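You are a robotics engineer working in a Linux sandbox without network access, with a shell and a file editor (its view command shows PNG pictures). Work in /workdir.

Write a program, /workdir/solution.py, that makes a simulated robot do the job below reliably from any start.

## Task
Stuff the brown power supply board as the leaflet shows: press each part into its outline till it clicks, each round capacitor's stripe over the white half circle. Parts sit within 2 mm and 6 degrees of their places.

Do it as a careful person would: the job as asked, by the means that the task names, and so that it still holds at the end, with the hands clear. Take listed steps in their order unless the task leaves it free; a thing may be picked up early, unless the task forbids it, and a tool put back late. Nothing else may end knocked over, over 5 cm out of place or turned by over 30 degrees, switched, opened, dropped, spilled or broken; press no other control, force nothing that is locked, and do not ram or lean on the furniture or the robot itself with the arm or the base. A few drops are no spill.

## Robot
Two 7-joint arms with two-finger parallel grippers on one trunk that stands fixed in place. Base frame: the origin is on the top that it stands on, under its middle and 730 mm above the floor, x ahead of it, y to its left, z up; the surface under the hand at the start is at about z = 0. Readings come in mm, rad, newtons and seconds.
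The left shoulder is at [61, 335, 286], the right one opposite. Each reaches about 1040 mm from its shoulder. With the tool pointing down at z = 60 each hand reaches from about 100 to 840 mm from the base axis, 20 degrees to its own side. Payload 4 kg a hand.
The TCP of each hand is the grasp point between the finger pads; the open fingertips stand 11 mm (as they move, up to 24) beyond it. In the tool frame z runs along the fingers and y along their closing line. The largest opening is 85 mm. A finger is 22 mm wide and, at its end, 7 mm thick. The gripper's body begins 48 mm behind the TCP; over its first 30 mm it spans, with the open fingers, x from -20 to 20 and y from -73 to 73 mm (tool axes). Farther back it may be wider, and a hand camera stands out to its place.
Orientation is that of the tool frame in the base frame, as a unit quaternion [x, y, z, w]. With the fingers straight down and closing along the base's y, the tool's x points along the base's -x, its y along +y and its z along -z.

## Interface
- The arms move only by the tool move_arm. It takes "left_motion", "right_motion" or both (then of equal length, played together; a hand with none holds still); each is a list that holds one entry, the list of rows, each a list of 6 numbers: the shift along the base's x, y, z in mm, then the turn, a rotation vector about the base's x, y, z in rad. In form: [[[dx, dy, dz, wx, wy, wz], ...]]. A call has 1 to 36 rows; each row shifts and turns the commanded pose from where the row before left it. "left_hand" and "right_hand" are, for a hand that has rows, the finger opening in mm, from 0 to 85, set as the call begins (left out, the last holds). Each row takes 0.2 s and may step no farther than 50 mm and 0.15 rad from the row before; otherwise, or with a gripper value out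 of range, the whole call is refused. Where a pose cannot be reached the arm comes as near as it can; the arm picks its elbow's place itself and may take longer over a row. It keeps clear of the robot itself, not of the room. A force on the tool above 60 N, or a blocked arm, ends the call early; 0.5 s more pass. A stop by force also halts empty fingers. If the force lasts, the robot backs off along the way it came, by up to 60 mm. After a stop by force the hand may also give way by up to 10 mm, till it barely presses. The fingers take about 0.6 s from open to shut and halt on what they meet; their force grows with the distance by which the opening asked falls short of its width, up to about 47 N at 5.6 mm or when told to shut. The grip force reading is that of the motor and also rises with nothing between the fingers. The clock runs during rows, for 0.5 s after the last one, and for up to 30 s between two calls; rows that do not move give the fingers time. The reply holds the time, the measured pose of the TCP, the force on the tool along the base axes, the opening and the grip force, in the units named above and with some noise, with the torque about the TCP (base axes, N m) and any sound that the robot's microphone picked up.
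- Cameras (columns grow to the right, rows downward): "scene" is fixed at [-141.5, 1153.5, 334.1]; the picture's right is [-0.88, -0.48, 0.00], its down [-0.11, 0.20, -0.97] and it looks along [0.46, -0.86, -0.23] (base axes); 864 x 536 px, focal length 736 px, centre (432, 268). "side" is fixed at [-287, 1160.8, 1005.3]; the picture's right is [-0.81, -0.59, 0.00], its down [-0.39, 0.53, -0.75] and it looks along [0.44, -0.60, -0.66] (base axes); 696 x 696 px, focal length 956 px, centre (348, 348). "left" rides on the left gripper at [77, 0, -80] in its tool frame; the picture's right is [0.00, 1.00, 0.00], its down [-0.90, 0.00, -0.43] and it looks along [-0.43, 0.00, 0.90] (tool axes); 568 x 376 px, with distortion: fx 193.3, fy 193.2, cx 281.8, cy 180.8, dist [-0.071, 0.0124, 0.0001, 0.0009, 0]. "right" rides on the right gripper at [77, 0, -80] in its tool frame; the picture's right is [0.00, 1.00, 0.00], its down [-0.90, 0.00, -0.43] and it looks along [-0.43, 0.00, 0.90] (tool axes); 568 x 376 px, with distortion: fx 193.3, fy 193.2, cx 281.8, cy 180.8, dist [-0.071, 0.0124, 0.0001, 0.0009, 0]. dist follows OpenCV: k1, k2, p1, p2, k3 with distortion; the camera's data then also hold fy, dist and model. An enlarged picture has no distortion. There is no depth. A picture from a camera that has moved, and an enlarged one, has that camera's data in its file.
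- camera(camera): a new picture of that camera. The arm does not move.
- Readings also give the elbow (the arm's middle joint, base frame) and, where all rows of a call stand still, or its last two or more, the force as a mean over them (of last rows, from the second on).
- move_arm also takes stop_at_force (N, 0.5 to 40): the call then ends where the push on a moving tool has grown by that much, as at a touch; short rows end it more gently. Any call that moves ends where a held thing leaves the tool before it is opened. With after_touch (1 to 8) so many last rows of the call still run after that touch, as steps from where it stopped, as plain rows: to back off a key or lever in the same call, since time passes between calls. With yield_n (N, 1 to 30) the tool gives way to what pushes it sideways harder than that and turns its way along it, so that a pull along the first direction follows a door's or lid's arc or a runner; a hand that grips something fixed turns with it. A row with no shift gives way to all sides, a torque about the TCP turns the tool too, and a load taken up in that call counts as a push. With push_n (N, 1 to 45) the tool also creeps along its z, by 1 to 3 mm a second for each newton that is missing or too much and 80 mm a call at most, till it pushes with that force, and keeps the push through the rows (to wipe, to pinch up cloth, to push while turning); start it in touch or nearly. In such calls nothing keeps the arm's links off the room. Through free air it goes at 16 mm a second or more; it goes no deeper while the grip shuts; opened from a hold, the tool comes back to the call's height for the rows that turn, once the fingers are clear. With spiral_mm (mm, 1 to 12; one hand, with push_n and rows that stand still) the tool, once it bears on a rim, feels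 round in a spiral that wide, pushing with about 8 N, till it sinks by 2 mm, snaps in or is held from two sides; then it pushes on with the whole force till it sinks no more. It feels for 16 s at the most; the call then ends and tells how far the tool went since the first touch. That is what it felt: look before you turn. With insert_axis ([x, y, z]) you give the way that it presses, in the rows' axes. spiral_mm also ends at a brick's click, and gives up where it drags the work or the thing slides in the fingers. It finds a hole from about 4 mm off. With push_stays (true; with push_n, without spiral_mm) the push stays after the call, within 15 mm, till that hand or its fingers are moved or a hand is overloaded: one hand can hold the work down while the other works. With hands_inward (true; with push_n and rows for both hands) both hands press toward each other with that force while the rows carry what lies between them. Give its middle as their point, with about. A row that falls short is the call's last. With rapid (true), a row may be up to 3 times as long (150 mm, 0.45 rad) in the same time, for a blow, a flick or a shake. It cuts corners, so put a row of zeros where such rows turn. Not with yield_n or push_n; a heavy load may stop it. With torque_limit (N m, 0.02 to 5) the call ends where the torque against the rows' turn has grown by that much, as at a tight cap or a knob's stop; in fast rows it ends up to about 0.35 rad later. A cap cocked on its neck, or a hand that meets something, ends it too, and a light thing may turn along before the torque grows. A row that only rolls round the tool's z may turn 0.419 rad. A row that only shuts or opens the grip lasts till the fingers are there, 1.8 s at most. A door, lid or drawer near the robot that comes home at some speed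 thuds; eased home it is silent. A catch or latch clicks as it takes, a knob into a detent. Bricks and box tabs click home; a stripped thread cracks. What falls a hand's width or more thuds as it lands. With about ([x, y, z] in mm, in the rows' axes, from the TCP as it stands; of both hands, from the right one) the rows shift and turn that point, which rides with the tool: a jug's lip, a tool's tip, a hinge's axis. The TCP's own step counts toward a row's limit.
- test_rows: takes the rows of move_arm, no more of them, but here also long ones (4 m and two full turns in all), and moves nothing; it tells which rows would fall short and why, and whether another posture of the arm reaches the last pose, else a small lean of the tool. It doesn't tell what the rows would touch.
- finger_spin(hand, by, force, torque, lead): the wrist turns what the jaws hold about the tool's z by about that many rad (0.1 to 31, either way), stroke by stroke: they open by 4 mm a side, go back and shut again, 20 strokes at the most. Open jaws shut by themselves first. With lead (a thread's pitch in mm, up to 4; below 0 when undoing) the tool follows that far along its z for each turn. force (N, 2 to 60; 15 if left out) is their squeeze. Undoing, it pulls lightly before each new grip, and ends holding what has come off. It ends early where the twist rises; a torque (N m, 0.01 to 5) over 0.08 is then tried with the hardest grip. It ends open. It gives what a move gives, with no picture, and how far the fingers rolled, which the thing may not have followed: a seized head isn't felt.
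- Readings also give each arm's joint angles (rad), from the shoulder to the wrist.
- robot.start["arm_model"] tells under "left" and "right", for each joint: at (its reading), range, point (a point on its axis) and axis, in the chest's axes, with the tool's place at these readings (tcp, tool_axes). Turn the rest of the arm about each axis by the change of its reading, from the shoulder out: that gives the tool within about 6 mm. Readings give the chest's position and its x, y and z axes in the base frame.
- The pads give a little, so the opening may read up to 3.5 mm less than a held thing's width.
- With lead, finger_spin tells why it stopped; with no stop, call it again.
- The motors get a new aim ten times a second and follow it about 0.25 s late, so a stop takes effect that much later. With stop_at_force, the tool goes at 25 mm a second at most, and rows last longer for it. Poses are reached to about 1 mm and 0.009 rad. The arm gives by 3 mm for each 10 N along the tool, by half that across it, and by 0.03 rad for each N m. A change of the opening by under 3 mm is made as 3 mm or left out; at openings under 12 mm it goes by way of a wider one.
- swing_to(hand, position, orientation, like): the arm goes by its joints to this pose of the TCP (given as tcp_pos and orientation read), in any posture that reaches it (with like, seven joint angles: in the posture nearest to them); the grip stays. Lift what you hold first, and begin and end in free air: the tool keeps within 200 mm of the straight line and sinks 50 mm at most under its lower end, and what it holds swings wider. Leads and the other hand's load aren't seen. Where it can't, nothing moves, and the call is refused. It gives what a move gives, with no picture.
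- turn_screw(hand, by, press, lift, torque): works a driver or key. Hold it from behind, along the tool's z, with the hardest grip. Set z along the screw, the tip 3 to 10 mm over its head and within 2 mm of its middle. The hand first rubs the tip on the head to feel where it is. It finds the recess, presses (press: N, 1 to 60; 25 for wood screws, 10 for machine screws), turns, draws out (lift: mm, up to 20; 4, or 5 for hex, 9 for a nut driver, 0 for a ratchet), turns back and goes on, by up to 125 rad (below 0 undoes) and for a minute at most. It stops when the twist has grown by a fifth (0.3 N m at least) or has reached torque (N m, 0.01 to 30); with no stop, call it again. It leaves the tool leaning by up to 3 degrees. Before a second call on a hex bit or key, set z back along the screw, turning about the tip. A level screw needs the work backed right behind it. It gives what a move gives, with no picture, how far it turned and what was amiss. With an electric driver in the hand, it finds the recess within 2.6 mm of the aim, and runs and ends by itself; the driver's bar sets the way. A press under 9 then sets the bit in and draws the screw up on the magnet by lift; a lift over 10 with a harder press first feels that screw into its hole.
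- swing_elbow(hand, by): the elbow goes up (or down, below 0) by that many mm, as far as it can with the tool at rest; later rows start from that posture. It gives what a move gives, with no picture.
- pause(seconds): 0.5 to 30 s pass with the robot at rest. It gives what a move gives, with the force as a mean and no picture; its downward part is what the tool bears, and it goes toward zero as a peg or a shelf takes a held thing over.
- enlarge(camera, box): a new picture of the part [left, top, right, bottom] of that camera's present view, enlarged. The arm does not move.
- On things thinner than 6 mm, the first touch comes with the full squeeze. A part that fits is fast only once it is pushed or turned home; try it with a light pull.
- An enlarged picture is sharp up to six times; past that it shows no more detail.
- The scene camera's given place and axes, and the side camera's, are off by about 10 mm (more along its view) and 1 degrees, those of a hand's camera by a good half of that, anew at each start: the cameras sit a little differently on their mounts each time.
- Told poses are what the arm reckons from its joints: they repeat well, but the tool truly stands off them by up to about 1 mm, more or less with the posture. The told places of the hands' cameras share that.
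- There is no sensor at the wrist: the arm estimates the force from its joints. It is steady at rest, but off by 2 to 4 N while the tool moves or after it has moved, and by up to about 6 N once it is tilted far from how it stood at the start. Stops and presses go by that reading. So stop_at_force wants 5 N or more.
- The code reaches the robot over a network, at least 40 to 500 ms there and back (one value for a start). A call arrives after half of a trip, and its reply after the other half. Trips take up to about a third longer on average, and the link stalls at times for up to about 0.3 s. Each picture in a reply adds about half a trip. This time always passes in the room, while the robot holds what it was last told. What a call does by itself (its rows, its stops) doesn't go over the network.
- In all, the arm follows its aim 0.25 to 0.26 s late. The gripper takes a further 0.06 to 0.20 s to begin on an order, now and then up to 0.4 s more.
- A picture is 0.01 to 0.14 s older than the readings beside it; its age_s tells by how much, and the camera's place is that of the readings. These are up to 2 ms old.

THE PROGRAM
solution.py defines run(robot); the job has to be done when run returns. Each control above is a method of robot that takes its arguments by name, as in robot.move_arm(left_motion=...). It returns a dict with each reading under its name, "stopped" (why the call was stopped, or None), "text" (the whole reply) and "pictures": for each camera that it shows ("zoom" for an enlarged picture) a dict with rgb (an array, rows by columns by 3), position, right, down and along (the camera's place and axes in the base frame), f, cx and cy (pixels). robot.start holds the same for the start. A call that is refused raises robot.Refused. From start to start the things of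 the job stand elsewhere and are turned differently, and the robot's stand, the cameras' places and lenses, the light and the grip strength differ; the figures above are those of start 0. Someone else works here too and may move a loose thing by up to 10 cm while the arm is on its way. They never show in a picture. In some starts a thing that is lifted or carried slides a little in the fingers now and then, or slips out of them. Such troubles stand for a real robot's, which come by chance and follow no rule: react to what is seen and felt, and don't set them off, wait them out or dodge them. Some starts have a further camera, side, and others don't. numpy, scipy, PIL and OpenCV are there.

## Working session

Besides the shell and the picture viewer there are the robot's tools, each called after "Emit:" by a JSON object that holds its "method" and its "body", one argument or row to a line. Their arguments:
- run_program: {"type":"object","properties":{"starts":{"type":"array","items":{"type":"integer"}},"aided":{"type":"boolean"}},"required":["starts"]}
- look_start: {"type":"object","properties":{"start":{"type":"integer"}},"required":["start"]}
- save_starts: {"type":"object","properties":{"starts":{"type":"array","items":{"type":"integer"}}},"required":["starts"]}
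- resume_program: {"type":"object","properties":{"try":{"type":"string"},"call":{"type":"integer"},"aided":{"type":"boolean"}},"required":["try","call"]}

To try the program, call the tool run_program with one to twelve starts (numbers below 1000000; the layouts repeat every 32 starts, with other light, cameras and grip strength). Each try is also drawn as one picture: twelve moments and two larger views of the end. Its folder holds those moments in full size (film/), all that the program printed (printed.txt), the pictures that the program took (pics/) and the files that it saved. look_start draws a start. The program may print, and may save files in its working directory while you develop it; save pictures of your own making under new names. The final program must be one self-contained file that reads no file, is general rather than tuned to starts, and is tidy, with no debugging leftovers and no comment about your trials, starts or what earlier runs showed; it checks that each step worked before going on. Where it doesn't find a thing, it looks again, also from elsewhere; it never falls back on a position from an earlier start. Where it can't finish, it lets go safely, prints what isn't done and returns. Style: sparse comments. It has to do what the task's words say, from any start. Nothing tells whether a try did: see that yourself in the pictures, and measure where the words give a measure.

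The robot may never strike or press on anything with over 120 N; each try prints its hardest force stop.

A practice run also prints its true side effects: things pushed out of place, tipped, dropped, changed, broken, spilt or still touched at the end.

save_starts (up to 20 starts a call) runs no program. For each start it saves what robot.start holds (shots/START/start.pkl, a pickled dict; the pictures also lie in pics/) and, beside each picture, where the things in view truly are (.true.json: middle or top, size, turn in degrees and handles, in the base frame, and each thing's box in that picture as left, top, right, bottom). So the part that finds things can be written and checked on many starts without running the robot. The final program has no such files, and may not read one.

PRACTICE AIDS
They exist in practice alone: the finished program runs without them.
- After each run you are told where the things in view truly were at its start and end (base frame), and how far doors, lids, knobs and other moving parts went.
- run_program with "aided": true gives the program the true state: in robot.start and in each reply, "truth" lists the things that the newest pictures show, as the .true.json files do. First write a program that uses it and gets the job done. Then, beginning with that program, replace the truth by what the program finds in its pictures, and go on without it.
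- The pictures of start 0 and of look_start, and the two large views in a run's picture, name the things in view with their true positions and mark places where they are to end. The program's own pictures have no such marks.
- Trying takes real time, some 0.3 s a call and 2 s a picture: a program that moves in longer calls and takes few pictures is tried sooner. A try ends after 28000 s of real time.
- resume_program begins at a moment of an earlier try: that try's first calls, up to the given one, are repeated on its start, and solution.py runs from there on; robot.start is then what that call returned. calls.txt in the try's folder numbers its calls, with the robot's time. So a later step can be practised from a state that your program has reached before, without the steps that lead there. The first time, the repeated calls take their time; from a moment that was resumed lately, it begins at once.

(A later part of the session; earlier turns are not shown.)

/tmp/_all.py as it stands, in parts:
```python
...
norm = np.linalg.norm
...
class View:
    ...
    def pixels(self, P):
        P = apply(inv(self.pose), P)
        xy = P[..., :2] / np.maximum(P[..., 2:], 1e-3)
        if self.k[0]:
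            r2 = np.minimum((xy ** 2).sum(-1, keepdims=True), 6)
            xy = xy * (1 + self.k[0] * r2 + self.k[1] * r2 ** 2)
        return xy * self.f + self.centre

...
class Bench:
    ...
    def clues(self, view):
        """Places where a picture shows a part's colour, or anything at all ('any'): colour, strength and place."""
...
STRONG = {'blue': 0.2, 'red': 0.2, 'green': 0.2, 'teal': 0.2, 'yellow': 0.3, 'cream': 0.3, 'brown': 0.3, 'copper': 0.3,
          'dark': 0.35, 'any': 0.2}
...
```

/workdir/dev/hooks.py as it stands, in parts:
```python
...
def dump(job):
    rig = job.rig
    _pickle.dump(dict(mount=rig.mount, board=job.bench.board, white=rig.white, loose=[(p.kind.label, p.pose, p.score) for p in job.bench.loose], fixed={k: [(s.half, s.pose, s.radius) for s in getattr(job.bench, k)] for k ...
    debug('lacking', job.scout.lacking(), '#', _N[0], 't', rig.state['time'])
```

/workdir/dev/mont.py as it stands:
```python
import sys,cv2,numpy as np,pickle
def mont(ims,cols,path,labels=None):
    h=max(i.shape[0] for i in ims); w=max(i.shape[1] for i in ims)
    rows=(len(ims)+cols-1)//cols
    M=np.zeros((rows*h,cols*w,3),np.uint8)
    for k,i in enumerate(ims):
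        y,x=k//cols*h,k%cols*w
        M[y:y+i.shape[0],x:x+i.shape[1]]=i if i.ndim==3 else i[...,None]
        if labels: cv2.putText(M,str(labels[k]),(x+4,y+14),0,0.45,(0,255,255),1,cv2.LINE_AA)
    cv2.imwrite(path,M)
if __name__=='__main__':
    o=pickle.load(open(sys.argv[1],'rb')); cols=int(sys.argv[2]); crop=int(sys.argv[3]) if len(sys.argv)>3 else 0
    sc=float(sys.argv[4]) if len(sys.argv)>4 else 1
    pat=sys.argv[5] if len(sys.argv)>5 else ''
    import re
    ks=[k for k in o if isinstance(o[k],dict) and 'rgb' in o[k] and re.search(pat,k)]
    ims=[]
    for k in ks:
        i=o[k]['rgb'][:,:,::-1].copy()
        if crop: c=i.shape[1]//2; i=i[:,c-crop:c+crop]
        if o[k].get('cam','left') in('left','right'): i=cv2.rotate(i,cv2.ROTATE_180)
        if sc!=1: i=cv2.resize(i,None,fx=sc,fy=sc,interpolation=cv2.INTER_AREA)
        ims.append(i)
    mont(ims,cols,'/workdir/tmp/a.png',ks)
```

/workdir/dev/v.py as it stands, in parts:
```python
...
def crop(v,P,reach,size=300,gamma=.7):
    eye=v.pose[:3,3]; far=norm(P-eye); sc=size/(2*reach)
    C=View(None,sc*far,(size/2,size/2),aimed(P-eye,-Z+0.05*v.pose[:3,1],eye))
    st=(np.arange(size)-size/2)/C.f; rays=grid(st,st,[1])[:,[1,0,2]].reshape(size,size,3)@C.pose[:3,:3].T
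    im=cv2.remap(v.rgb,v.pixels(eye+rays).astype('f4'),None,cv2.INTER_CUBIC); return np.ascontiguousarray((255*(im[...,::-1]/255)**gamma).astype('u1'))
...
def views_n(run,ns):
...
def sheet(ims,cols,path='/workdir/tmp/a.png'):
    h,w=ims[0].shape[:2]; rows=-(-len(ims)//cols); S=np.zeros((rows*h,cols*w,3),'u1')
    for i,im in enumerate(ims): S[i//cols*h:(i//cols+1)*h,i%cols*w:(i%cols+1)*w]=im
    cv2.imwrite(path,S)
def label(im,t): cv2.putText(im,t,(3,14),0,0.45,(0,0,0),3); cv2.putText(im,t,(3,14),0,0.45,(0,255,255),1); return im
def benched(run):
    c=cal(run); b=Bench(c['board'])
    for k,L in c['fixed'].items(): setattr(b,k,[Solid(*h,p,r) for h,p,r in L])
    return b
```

```bash
cd /workdir && awk '/^lacking/{p=1} p' runs/023_start4/log.txt | cut -c1-180 | head -120
```

```text
lacking [] # 387 t 777.9
drag teal [113.04 -43.83   9.39] left [ 0.94  0.34 -0.  ]
approach left [-0.76 -0.13 -4.53] 0.25 [-0.1  0.6  2. ] True
inspect revisit ['teal'] [146.3  -31.9    9.39] teal score -0.10 lead -0.10 2 [130.95 -35.88  19.96] [ 0.01  1.   -0.1 ] 824
dragged teal [113.04 -43.83   9.39] [146.3  -31.9    9.39]
drag green [458.29 555.02   8.07] left [ 0.17 -0.98 -0.  ]
approach left [-0.01  0.32 -4.47] 0.41 [-0.2 -0.3  1.9] True
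inspect revisit ['green'] [464.3  520.3    8.07] green score -0.13 lead -0.13 2 [455.58 543.71   7.9 ] [-0.51  0.85  0.1 ] 851
dragged green [458.29 555.02   8.07] [464.3  520.3    8.07]
drag sink [337.98 565.12  11.29] left [-0.17  0.98 -0.  ]
approach left [-0.02 -0.68 -2.4 ] 0.25 [-0.1  0.8  6.8] False
inspect revisit ['sink'] [331.   599.5   11.29] sink score 1.07 lead 0.24 3 [336.4  572.02   8.48] [-0.2   0.98 -0.01] 888
dragged sink [337.98 565.12  11.29] [331.   599.5   11.29]
inspect clue 1 green 2.71 461.9 552.7 11.0 ['green', 'teal'] [461.93 552.72  11.  ] green score 1.04 lead 0.32 3 [459.62 554.49   8.06] [ 0.98 -0.18 -0.01] 930
inspect clue 2 dark 0.50 265.8 391.9 11.0 ['black', 'choke', 'teal'] [265.79 391.9   11.  ] black score 0.29 lead 0.00 2 [249.69 384.63   4.43] [-0.61  0.79 -0.  ] 963
inspect clue 1 dark 1.15 363.1 343.3 11.0 ['black', 'choke', 'teal'] [363.15 343.27  11.  ] black score 0.17 lead 0.01 2 [368.64 339.39   8.05] [-0.74 -0.68 -0.03] 997
inspect clue 1 teal 2.52 110.5 -42.1 11.0 ['teal'] [110.46 -42.14  11.  ] teal score 0.91 lead 0.21 3 [112.98 -43.58   9.38] [ 0.    1.   -0.09] 1073
== ('black', 68, -18) 1073 black [ 120.7  -118.43    6.28] left give cost 1.9 w 12.6 gap 4.5 [ 0.02 -1.    0.  ] down [ 0. -0. -1.]
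hover score 0.91 [0.49 0.52 0.  ] 0.2 #543 err [-1.4  0.8  0.3]
approach left [0.07 0.37 0.49] 0.11 [-0.7  1.5  3.2] False
grip left 12.6 12.3 39.6 [-0.8  1.3  3.3]
measure left 1 score 0.85 lead 0.13 [0.51 0.34 0.26] 1.1 #553 err [-0.2 -0.2  0.4]
measure left 2 score 1.12 lead 0.31 [0.55 0.13 0.09] 1.7 #559 err [ 0.1 -0.2  0.3]
approach right [ 0.41 -0.25  0.09] 0.24 [ 0.5  0.6 -1.6] False
grip right 12.6 12.3 40.3 [ 1.   0.7 -1.6]
measure right 1 score 1.10 lead 0.20 [-0.2   0.19  0.37] 0.7 #568 err [0.5 0.2 0.5]
load right score 1.14 [0.1 0.3] [ 0.06 -0.08  0.  ] #572 err [-0.4  0.8  0.5]
approach right [-0.27  0.01  0.23] 0.11 [ 0.   1.7 -1. ] False
spiral [ 1.62 -0.03  0.46] [-1.   4.7  0.4] ['e first touch: [0.0, 1.4, 0.1]'] t hand): it sank and bears again, or is held from two sid 
load right score 0.94 [0.1 1.8] [ 0.02 -0.09 -0.01] #576 err [0.1 1.2 0.3]
twist 0.0
 push [ 0.   0.2 -0.2] [-0.2 -1.7  3.3] [ 0.   0.  -2.2] None 
 push [-0.1 -0.5 -1.2] [-0.8 -5.1  6.5] [-0.04 -0.64 -5.2 ] None heard: snap
seated True score 1.16 lead 0.25 [0.44 0.36 0.09] 179.9 twist 179.9 #582 err [ 0.4 -0.1  0.9]
inspect revisit ['black'] [252.93 191.54  40.79] black score 0.35 lead 0.05 3 [253.04 191.52  40.85] [-0.01 -0.01  1.  ] 1204
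TROUBLE 1204 a part did not click home as it should
inspect clue 1 any 0.51 66.8 -0.2 11.0 ['sink', 'short', 'black', 'long'] [66.79 -0.2  11.  ] short score 0.26 lead 0.00 2 [ 57.2  -13.84  16.44] [0.03 0.04 1.  ] 1230
inspect clue 1 dark 0.56 365.7 175.6 11.0 ['black', 'choke', 'teal'] [365.72 175.58  11.  ] black score 0.25 lead 0.04 2 [365.3  179.19   7.17] [-0.08  1.   -0.06] 1266
inspect clue 2 any 0.51 215.5 317.1 41.3 ['sink', 'short', 'black', 'long'] [215.52 317.12  41.3 ] short score 0.37 lead 0.02 3 [214.19 322.79  28.47] [ 0.02 -0.63  0.78] 1302
inspect clue 3 dark 0.49 363.9 311.3 11.0 ['black', 'choke', 'teal'] [363.9  311.34  11.  ] teal score 0.19 lead 0.01 2 [357.11 322.74  14.16] [-0.71 -0.6  -0.38] 1324
inspect clue 4 dark 0.47 365.4 341.7 11.0 ['black', 'choke', 'teal'] [365.42 341.65  11.  ] black score 0.27 lead 0.02 3 [359.93 338.41   7.91] [0.74 0.67 0.  ] 1351
inspect clue 1 dark 0.85 337.0 394.7 11.0 ['black', 'choke', 'teal'] [337.04 394.66  11.  ] black score 0.44 lead 0.03 3 [333.11 398.25  17.25] [0.06 0.76 0.64] 1423
inspect clue 2 any 0.66 360.9 229.6 11.0 ['sink', 'short', 'black', 'long'] [360.9  229.58  11.  ] short score 0.26 lead 0.00 3 [373.1  223.84  16.92] [-0.15 -0.29 -0.95] 1453
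inspect clue 3 dark 0.58 360.7 230.3 11.0 ['black', 'choke', 'teal'] [360.67 230.35  11.  ] black score 0.21 lead 0.00 3 [361.18 219.36  20.27] [-0.09  0.86 -0.5 ] 1476
== ('black', 68, -18) 1476 black [332.66 111.     6.29] right move cost 7.4 w 20.3 gap 4.5 [ 0.  0. -1.] down [ 0.    0.01 -1.  ]
hover score 1.10 [ 0.33  0.22 -0.02] 0.1 #740 err [-0.4 -0.9  0.3]
approach right [ 0.69 -0.04  0.15] 0.25 [ 0.7  2.9 -1.6] False
grip right 20.3 20.0 39.4 [ 0.6  2.8 -1.3]
approach right [-0.28 -0.2  -3.68] 0.23 [-0.5  1.4 -1.2] True
inspect revisit ['black'] [380.    20.     6.25] black score 1.03 lead 0.32 3 [380.75  21.31   6.36] [ 0.97 -0.24 -0.01] 1537
== ('black', 68, -18) 1537 black [380.75  21.31   6.36] left give cost 2.0 w 12.6 gap 4.5 [-0.24 -0.97  0.  ] down [ 0.  0. -1.]
hover score 1.09 [-1.52  0.    0.12] 0.2 #768 err [-2.1 -0.8  0.5]
approach left [ 0.18 -0.16  0.48] 0.36 [-0.1  2.2  2.8] False
grip left 12.6 12.3 39.8 [0.1 1.3 2.6]
measure left 1 score 0.87 lead 0.15 [ 1.23 -0.36  0.17] 30.2 #778 err [ 0.4 -0.9  0.3]
measure left 2 score 1.10 lead 0.32 [0.75 0.25 0.45] 22.9 #784 err [ 0.6 -0.8  0.4]
approach right [-0.93 -0.57  0.69] 0.47 [-0.7  0.7 -2. ] False
grip right 12.5 12.3 39.7 [-1.   0.6 -1.5]
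measure right 1 score 1.08 lead 0.33 [-1.77  0.04  0.32] 0.6 #793 err [-0.3 -0.1  0.2]
load right score 1.06 [0.1 0.7] [-0.09  0.02  0.  ] #797 err [-1.1  0.3  0.8]
approach right [ -0.41   0.19 -18.8 ] 0.31 [ 0.4  2.4 -2.6] True
measure right 1 score 1.15 lead 0.14 [0.08 0.13 0.58] 1.2 #807 err [-0.7 -0.   1. ]
load right score 1.02 [0.  0.1] [-0.   -0.01  0.01] #811 err [-0.4 -0.1  1.2]
approach right [  0.02  -0.36 -18.78] 0.27 [ 0.3  0.6 -1.3] True
measure right 1 score 1.16 lead 0.15 [-0.36 -0.04 -0.04] 0.7 #821 err [-0.3 -0.9  0.6]
load right score 1.07 [0.1 0.4] [0.04 0.04 0.  ] #825 err [-0.4 -0.3  0.4]
approach right [  0.32  -0.96 -18.65] 0.14 [0.9 0.6 0.1] True
load right score 1.06 [0.  0.1] [-0.02  0.01  0.  ] #831 err [-0.3 -0.6  0. ]
approach right [ -0.38  -0.46 -18.65] 0.21 [-0.6  2.  -1.2] True
load right score 1.04 [0.  0.2] [-0.03  0.04  0.  ] #837 err [-1.2 -0.5  0.4]
approach right [ -0.68  -0.56 -18.35] 0.14 [ 0.3  1.6 -0.9] True
load right score 1.05 [0.1 0.3] [-0.14  0.04  0.  ] #843 err [-0.8 -0.3  0.7]
approach right [  0.42  -0.16 -18.45] 0.21 [ 0.8  0.2 -1.6] True
load right score 1.07 [0.2 0.8] [-0.17  0.06  0.  ] #849 err [-0.1 -0.3  0.1]
approach right [ -0.18  -0.06 -18.45] 0.14 [-1.1  1.4 -0.5] True
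TROUBLE 1701 the pins do not find their holes
approach right [ 0.73 -0.12 -4.09] 0.23 [ 1.   2.2 -0.2] True
inspect revisit ['black'] [380.    20.    14.15] black score 0.94 lead 0.30 3 [376.4    2.72   6.32] [-0.98 -0.22  0.01] 1735
== ('black', 68, -18) 1735 black [376.4    2.72   6.32] left give cost 2.0 w 12.5 gap 4.5 [-0.22  0.98  0.  ] down [ 0. -0. -1.]
hover score 1.09 [-0.61 -0.28  0.01] 0.2 #878 err [-0.7 -0.6  0.3]
approach left [ 0.37 -0.57 -0.48] 0.39 [-0.9  0.6  3.3] False
grip left 12.5 12.3 39.9 [-0.9  0.5  3.2]
measure left 1 score 0.89 lead 0.26 [0.6  0.54 0.67] 1.8 #888 err [ 0.5 -0.2  0.5]
measure left 2 score 1.13 lead 0.36 [ 0.81 -0.16 -0.65] 1.6 #894 err [ 0.9 -0.4 -0.1]
approach right [-0.25 -0.75  0.13] 0.29 [ 0.  -0.4 -0.7] False
grip right 12.6 12.3 39.8 [-0.2 -0.3  0.5]
measure right 1 score 1.09 lead 0.24 [-1.17 -0.67 -0.05] 1.0 #903 err [ 0.1 -0.3  0.6]
load right score 0.86 [0.  0.2] [-0.02  0.04  0.01] #907 err [-0.1 -1.5 -0.1]
approach right [ -0.18  -0.5  -18.22] 0.34 [ 0.9  1.3 -0.2] True
measure right 1 score 1.10 lead 0.06 [-0.38  0.53  0.57] 0.2 #917 err [-0.4 -0.2  0.8]
load right score 0.83 [0.  0.5] [-0.01  0.04  0.02] #921 err [-0.2 -0.2  0.7]
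approach right [ -0.36  -0.27 -18.82] 0.1 [ 0.3  1.9 -1.3] True
measure right 1 score 1.07 lead 0.01 [-0.25  0.2   0.35] 0.5 #931 err [-0.5  0.2  0.7]
measure right 2 score 1.09 lead 0.15 [-0.46  0.01  0.18] 0.2 #936 err [-0.7 -0.1  0.5]
load right score 0.89 [0.  0.2] [ 0.04 -0.    0.01] #940 err [ 0.6 -0.7  1.4]
approach right [ -0.25   0.55 -18.78] 0.29 [-0.7  0.1 -0.5] True
load right score 0.90 [0.1 0.4] [-0.03  0.04  0.01] #946 err [-0.5 -1.2  0.4]
approach right [ -0.55   0.05 -18.58] 0.26 [-0.3  0.5 -0.4] True
load right score 0.87 [0.1 0.6] [-0.06  0.02  0.01] #952 err [ 0.  -0.4  0.3]
approach right [ -0.15  -0.15 -18.38] 0.29 [-1.1  1.3 -0.7] True
load right score 0.87 [0.1 0.4] [-0.13  0.05  0.01] #958 err [-0.4 -0.8  0.1]
approach right [ -0.25  -1.15 -18.48] 0.24 [ 0.4  2.2 -0.2] True
load right score 0.88 [0.1 0.2] [-0.13  0.04  0.01] #964 err [ 0.7 -0.4 -0.2]
approach right [ -0.35  -0.05 -18.38] 0.25 [-0.8  1.2 -0.9] True
TROUBLE 1900 the pins do not find their holes
approach right [-0.32 -0.61 -4.62] 0.32 [-0.6  2.9 -1.7] True
inspect revisit ['black'] [380.    20.    14.15] black score 1.00 lead 0.39 3 [385.46  38.61   6.21] [0.99 0.14 0.  ] 1935
== ('black', 68, -18) 1935 black [385.46  38.61   6.21] left give cost 2.1 w 12.5 gap 4.5 [ 0.14 -0.99  0.  ] down [ 0. -0. -1.]
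hover score 1.00 [-1.04 -0.19 -0.04] 0.2 #993 err [-1.2  0.5  0.2]
approach left [ 0.62 -0.12 -0.6 ] 0.29 [-0.8 -0.1  3.3] False
grip left 12.5 12.3 39.9 [-0.7 -0.1  3.4]
measure left 1 score 0.92 lead 0.18 [ 1.33  0.21 -0.11] 1.3 #1003 err [ 0.5 -1.   0.9]
measure left 2 score 1.13 lead 0.31 [ 0.49 -0.08  0.48] 5.2 #1009 err [ 0.7 -0.9  1.1]
approach right [-0.54 -0.23  0.23] 0.21 [-0.1  1.1 -1.8] False
grip right 12.5 12.3 39.9 [ 0.5  0.5 -1.5]
measure right 1 score 0.97 lead 0.10 [-0.92  0.86 -0.01] 0.9 #1018 err [0.5 0.2 0.8]
load right score 1.05 [0.1 0.5] [ 0.01 -0.06  0.  ] #1022 err [ 1.4 -0.3 -0.5]
approach right [  0.47   0.34 -18.32] 0.38 [ 1.1  0.9 -2.3] True
measure right 1 score 1.17 lead 0.39 [-1.07  0.54  0.7 ] 0.8 #1032 err [-0.3 -0.1  0.7]
load right score 1.03 [0.  0.4] [-0.04 -0.02  0.02] #1035 err [0.1 0.4 0.5]
```

View /workdir/runs/023_start4/film.png

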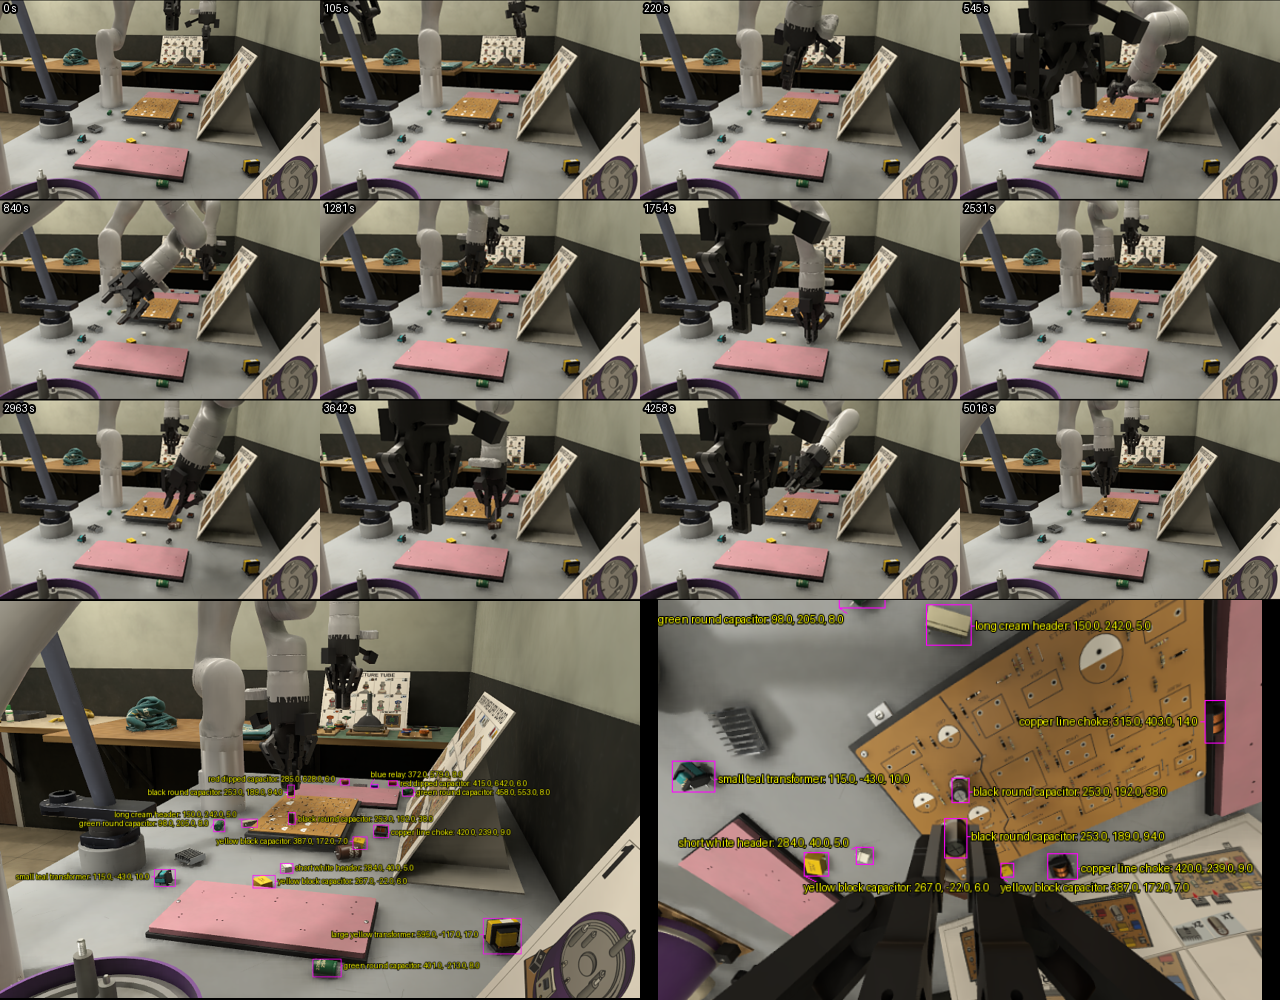

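```bash
cd /workdir && cat > tmp/y.py <<'E'
exec(open('/workdir/dev/v.py').read())
run='023_start4'; b=benched(run); V=views_n(run,list(range(583,740))); V=[v for v in V.values()]
pickle.dump(V,open('/tmp/v23.pkl','wb'))
P=np.array([253,191.5,41]); ims=[]
for v in V:
    uv=v.pixels(P[None])[0]
    if v.tag in('search','revisit') and (uv>10).all() and (uv<[558,366]).all():
        cl=[(k,round(s/STRONG[k],2)) for k,s,p in b.clues(v) if norm((p-P)[:2])<20] if v.tag=='search' else ''
        print(v.n,v.tag,v.f,cl); ims.append(label(crop(v,P,70 if v.tag=='search' else 25,300,1),'%d'%v.n))
sheet(ims[:12],4)
E
export OMP_NUM_THREADS=1 OPENBLAS_NUM_THREADS=1; python3 tmp/y.py
```

```text
585 revisit 910.2 
590 revisit 910.2 
593 revisit 921.9 
597 search 747.9 [('yellow', np.float32(0.11)), ('yellow', np.float32(0.07)), ('cream', np.float32(0.07)), ('brown', np.float32(0.4)), ('copper', np.float32(0.3)), ('copper', np.float32(0.2)), ('copper', np.float32(0.39)), ('any', np.float32(0.34))]
599 search 750.8 [('brown', np.float32(0.4)), ('copper', np.float32(0.3)), ('copper', np.float32(0.2)), ('copper', np.float32(0.38)), ('copper', np.float32(0.14)), ('any', np.float32(0.34))]
611 search 748.6 [('cream', np.float32(0.22)), ('cream', np.float32(0.07)), ('brown', np.float32(0.5)), ('copper', np.float32(0.22)), ('copper', np.float32(0.19)), ('copper', np.float32(0.36)), ('dark', np.float32(0.2)), ('any', np.float32(0.3))]
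613 search 749.3 [('cream', np.float32(0.23)), ('cream', np.float32(0.07)), ('brown', np.float32(0.5)), ('copper', np.float32(0.22)), ('copper', np.float32(0.19)), ('copper', np.float32(0.35)), ('copper', np.float32(0.32)), ('dark', np.float32(0.22)), ('any', np.float32(0.32))]
618 search 711.9 [('cream', np.float32(0.37)), ('brown', np.float32(0.17)), ('brown', np.float32(0.17)), ('brown', np.float32(0.53)), ('copper', np.float32(0.2)), ('copper', np.float32(0.25)), ('copper', np.float32(0.33)), ('dark', np.float32(0.38)), ('any', np.float32(0.27))]
```

View /workdir/tmp/a.png

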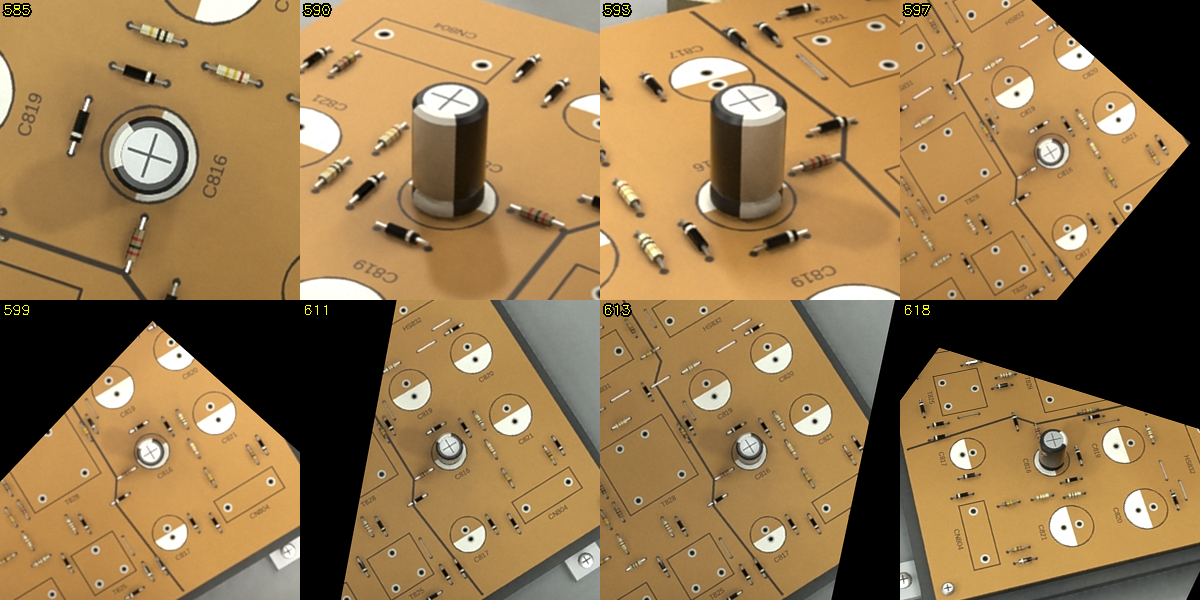

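```bash
cd /workdir && cat build.sh && wc -l src/*.py && cat src/a_*.py src/b_*.py
```

```text
#!/bin/sh
cd /workdir; cat src/[a-z]_*.py dev/hooks.py $1 > solution.py; python3 -c "import ast;ast.parse(open('solution.py').read())"
   208 src/a_geometry.py
    25 src/b_view.py
   232 src/c_parts.py
   199 src/c_zfit.py
   269 src/d_rig.py
   131 src/e_board.py
   211 src/f_bench.py
   151 src/g_scout.py
   274 src/h_holds.py
   366 src/i_job.py
    16 src/j_run.py
  2082 total
"""Stuffs the brown power supply board. Lengths are in mm, poses are 4 x 4 matrices."""
from contextlib import suppress

import cv2
import numpy as np
from scipy.optimize import least_squares
from scipy.sparse.csgraph import dijkstra
from scipy.spatial import ConvexHull
from scipy.spatial.transform import Rotation as Rot

X, Y, Z = np.eye(3)
HANDS = ('left', 'right')
OTHER = {'left': 'right', 'right': 'left'}
RANDOM = np.random.default_rng(1)
norm = np.linalg.norm


class Trouble(Exception):
    """A step did not work."""


class Hopeless(Exception):
    """The job cannot go on."""


def rot(v):
    return Rot.from_rotvec(v).as_matrix()


def rotvec(R):
    return Rot.from_matrix(R).as_rotvec()


def frame(R=None, p=(0, 0, 0)):
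    R, p = np.eye(3) if R is None else np.asarray(R), np.asarray(p)
    T = np.zeros(np.broadcast_shapes(R.shape[:-2], p.shape[:-1]) + (4, 4))
    T[..., :3, :3], T[..., :3, 3], T[..., 3, 3] = R, p, 1
    return T


def shift(x=0, y=0, z=0):
    return frame(None, [x, y, z])


def turn(axis, degrees):
    return frame(rot(np.multiply.outer(np.radians(degrees), axis)))


def inv(T):
    R = np.swapaxes(T[..., :3, :3], -1, -2)
    return frame(R, -(R @ T[..., :3, 3:])[..., 0])


def apply(T, P):
    at = T[:3, 3] if T.ndim == 2 else T[..., None, :3, 3]
    return np.asarray(P) @ np.swapaxes(T[..., :3, :3], -1, -2) + at


def unit(v):
    v = np.asarray(v, float)
    return v / np.maximum(norm(v, axis=-1, keepdims=True), 1e-12)


def aimed(z, y, p=(0, 0, 0)):
    z = unit(z)
    x = unit(np.cross(y, z))
    return frame(np.stack([x, np.cross(z, x), z], -1), p)


def nudged(T, v, about=(0, 0, 0)):
    """T shifted by v[:3] and turned by the rotation vector v[3:] about one of its own points."""
    v = np.asarray(v)
    R = rot(v[..., 3:]) @ T[..., :3, :3]
    return frame(R, T[..., :3, 3] + v[..., :3] + (T[..., :3, :3] - R) @ np.asarray(about, float))


def apart(A, B):
    """Distance and angle in degrees between two poses."""
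    return norm(A[:3, 3] - B[:3, 3]), np.degrees(norm(rotvec(A[:3, :3] @ B[:3, :3].T)))


def twist_between(A, B):
    """The turn about the upright in degrees that leads from one pose to another."""
    return np.degrees(rotvec(B[:3, :3] @ A[:3, :3].T)[2])


def between(A, B, share):
    step = np.r_[B[:3, 3] - A[:3, 3], rotvec(B[:3, :3] @ A[:3, :3].T)]
    return nudged(A, np.multiply.outer(share, step))


def grid(*axes):
    return np.stack(np.meshgrid(*axes, indexing='ij'), -1).reshape(-1, len(axes))


class Solid:
    """A box given by its ranges in a frame, its edges along z rounded by a radius."""

    def __init__(self, x, y, z, pose=np.eye(4), radius=0):
        ranges = np.array([(-r, r) if np.isscalar(r) else sorted(r) for r in (x, y, z)], float)
        self.half, self.radius = np.ptp(ranges, axis=1) / 2, radius
        self.pose = pose @ shift(*ranges.mean(1))
        self.back = inv(self.pose)

    def moved(self, T, grow=0):
        return Solid(*(self.half + grow), T @ self.pose, self.radius and self.radius + grow)

    def distance(self, P):
        q = np.abs(apply(self.back, P)) - self.half
        d = outside(q[..., 0] + self.radius, q[..., 1] + self.radius) - self.radius
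        return outside(d, q[..., 2])

    def points(self, step):
        P = grid(*[np.linspace(-h, h, int(np.ceil(2 * h / step)) + 1) for h in self.half])
        P = P[(np.abs(P) > self.half - 1e-6).any(1)]
        over = np.maximum(np.abs(P[:, :2]) - self.half[:2] + self.radius, 0)
        P[:, :2] -= np.sign(P[:, :2]) * unit(over) * np.maximum(norm(over, axis=1, keepdims=True) - self.radius, 0)
        return apply(self.pose, P)

    def entry(self, eye, rays):
        """Where rays of about unit length enter the box; infinite if they miss it or the eye is right at it."""
        start, near, far = apply(self.back, eye), -np.inf, np.inf
        for i, half in enumerate(self.half):
            rate = rays @ self.back[i, :3] + 1e-9
            middle, span = -start[..., i] / rate, half / np.abs(rate)
            near, far = np.maximum(near, middle - span), np.minimum(far, middle + span)
        return np.where((near < far) & (near > 25), near, np.inf)


def outside(a, b):
    return np.hypot(np.maximum(a, 0), np.maximum(b, 0)) + np.minimum(np.maximum(a, b), 0)


def clearance(solids, P, most=60):
    flat = P.reshape(-1, 3)
    low, high, gap = flat.min(0, initial=1e4), flat.max(0, initial=-1e4), np.full(len(flat), float(most))
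    for solid in solids:
        if solid.distance((low + high) / 2) < norm(high - low) / 2 + most:
            gap = np.minimum(gap, solid.distance(flat))
    return gap.reshape(P.shape[:-1])


class Chain:
    """The kinematics of one arm."""

    def __init__(self, model, chest):
        self.at = np.array(model['at'])
        self.low, self.high = np.array(model['range']).T
        self.point = np.array(model['point']) + chest
        self.axis = unit(model['axis'])
        axes = Rot.from_matrix(np.array(model['tool_axes']).T).as_matrix()
        self.tcp = frame(axes, np.array(model['tcp']) + chest)
        self.skew = [np.cross(np.eye(3), a) for a in self.axis]
        self.straight, P, A = (a[0] for a in self.forward(np.zeros(7)))
        self.sign, self.shoulder = np.sign(A.sum(1)), np.r_[P[0, :2], P[1, 2]]
        self.links = np.diff([P[1, 2], P[3, 2], P[5, 2], self.straight[2, 3]])

    def forward(self, Q):
        Q = np.atleast_2d(Q) - self.at
        R, t = np.tile(np.eye(3), (len(Q), 1, 1)), np.zeros((len(Q), 3))
        sin, cos = np.sin(Q)[..., None, None], np.cos(Q)[..., None, None]
        points, axes = [], []
        for j, K in enumerate(self.skew):
            points.append(R @ self.point[j] + t)
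            axes.append(R @ self.axis[j])
            R = R @ (np.eye(3) + sin[:, j] * K + (1 - cos[:, j]) * (K @ K))
            t = points[-1] - R @ self.point[j]
        return frame(R, t) @ self.tcp, np.stack(points, 1), np.stack(axes, 1)

    def solve(self, goals, seeds, margin=0.08, rounds=30):
        goals = np.reshape(goals, (-1, 4, 4))
        low, high = self.low + margin, self.high - margin
        Q = np.clip(np.broadcast_to(seeds, (len(goals), 7)), low, high)
        for _ in range(rounds):
            T, P, A = self.forward(Q)
            angle = rotvec(goals[:, :3, :3] @ T[:, :3, :3].transpose(0, 2, 1))
            error = np.hstack([(goals[:, :3, 3] - T[:, :3, 3]) / 300, angle])
            if np.abs(error).max() < 1e-4:
                break
            J = np.concatenate([np.cross(A, T[:, None, :3, 3] - P) / 300, A], 2)
            for _ in range(2):
                step = (J @ np.linalg.solve(J.transpose(0, 2, 1) @ J + 2e-3 * np.eye(6), error[..., None]))[..., 0]
                J = J * ~(((Q <= low) & (step < 0)) | ((Q >= high) & (step > 0)))[..., None]
            Q = np.clip(Q + step / np.maximum(1, 2 * np.abs(step).max(1, keepdims=True)), low, high)
        return Q, np.abs(error).max(1) < 2e-3

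    def guesses(self, goals, swivels):
        """Rough postures for each goal, for each swivel of the elbow and both ways of bending the wrist."""
        upper, fore, hand = self.links
        reach = goals[:, :3, 3] - hand * goals[:, :3, 2] - self.shoulder
        bend = np.arccos(np.clip(((reach ** 2).sum(1) - upper ** 2 - fore ** 2) / (2 * upper * fore), -1, 1))
        lean = np.arctan2(np.hypot(*reach.T[:2]), reach[:, 2]) - np.arctan2(fore * np.sin(bend), upper + fore * np.cos(bend))
        heading = np.arctan2(reach[:, 1], reach[:, 0])
        found = []
        for swivel in swivels:
            R = rot(unit(reach) * swivel) @ rot(np.outer(heading, Z)) @ rot(np.outer(lean, Y))
            one, two = euler(R)
            first = np.where(np.abs(one[:, 2:]) < np.pi / 2, one, two)
            R = (R @ rot(np.outer(bend, Y))).transpose(0, 2, 1) @ goals[:, :3, :3] @ self.straight[:3, :3].T
            found += [np.c_[first, bend, last] * self.sign for last in euler(R)]
        return np.stack(found, 1)


def euler(R):
    """Both sets of z, y, z angles of rotations."""
    a = np.stack([np.arctan2(R[:, 1, 2], R[:, 0, 2]), np.arccos(np.clip(R[:, 2, 2], -1, 1)),
                  np.arctan2(R[:, 2, 1], -R[:, 2, 0])], 1)
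    return a, (a * [1, -1, 1] + [2 * np.pi, np.pi, 2 * np.pi]) % (2 * np.pi) - np.pi


# Pictures

class View:
    """A picture with the lens and the pose of its camera; slack is how far that may be off."""
    slack = 0.5

    def __init__(self, rgb, f, centre, pose, distortion=None):
        self.rgb, self.f, self.centre, self.pose = rgb, f, np.array(centre), pose
        self.k = (0, 0) if distortion is None else distortion[:2]

    def pixels(self, P):
        P = apply(inv(self.pose), P)
        xy = P[..., :2] / np.maximum(P[..., 2:], 1e-3)
        if self.k[0]:
            r2 = np.minimum((xy ** 2).sum(-1, keepdims=True), 6)
            xy = xy * (1 + self.k[0] * r2 + self.k[1] * r2 ** 2)
        return xy * self.f + self.centre

    def flat(self, plane, xs, ys):
        """The picture as it lies on a plane, rows along the plane's x, and which of it was seen."""
        uv = self.pixels(apply(plane, grid(xs, ys, [0]))).reshape(len(xs), len(ys), 2).astype('f4')
        seen = ((uv > 1) & (uv < np.array(self.rgb.shape[1::-1]) - 2)).all(2)
        return cv2.remap(self.rgb, uv, None, cv2.INTER_CUBIC), seen
```

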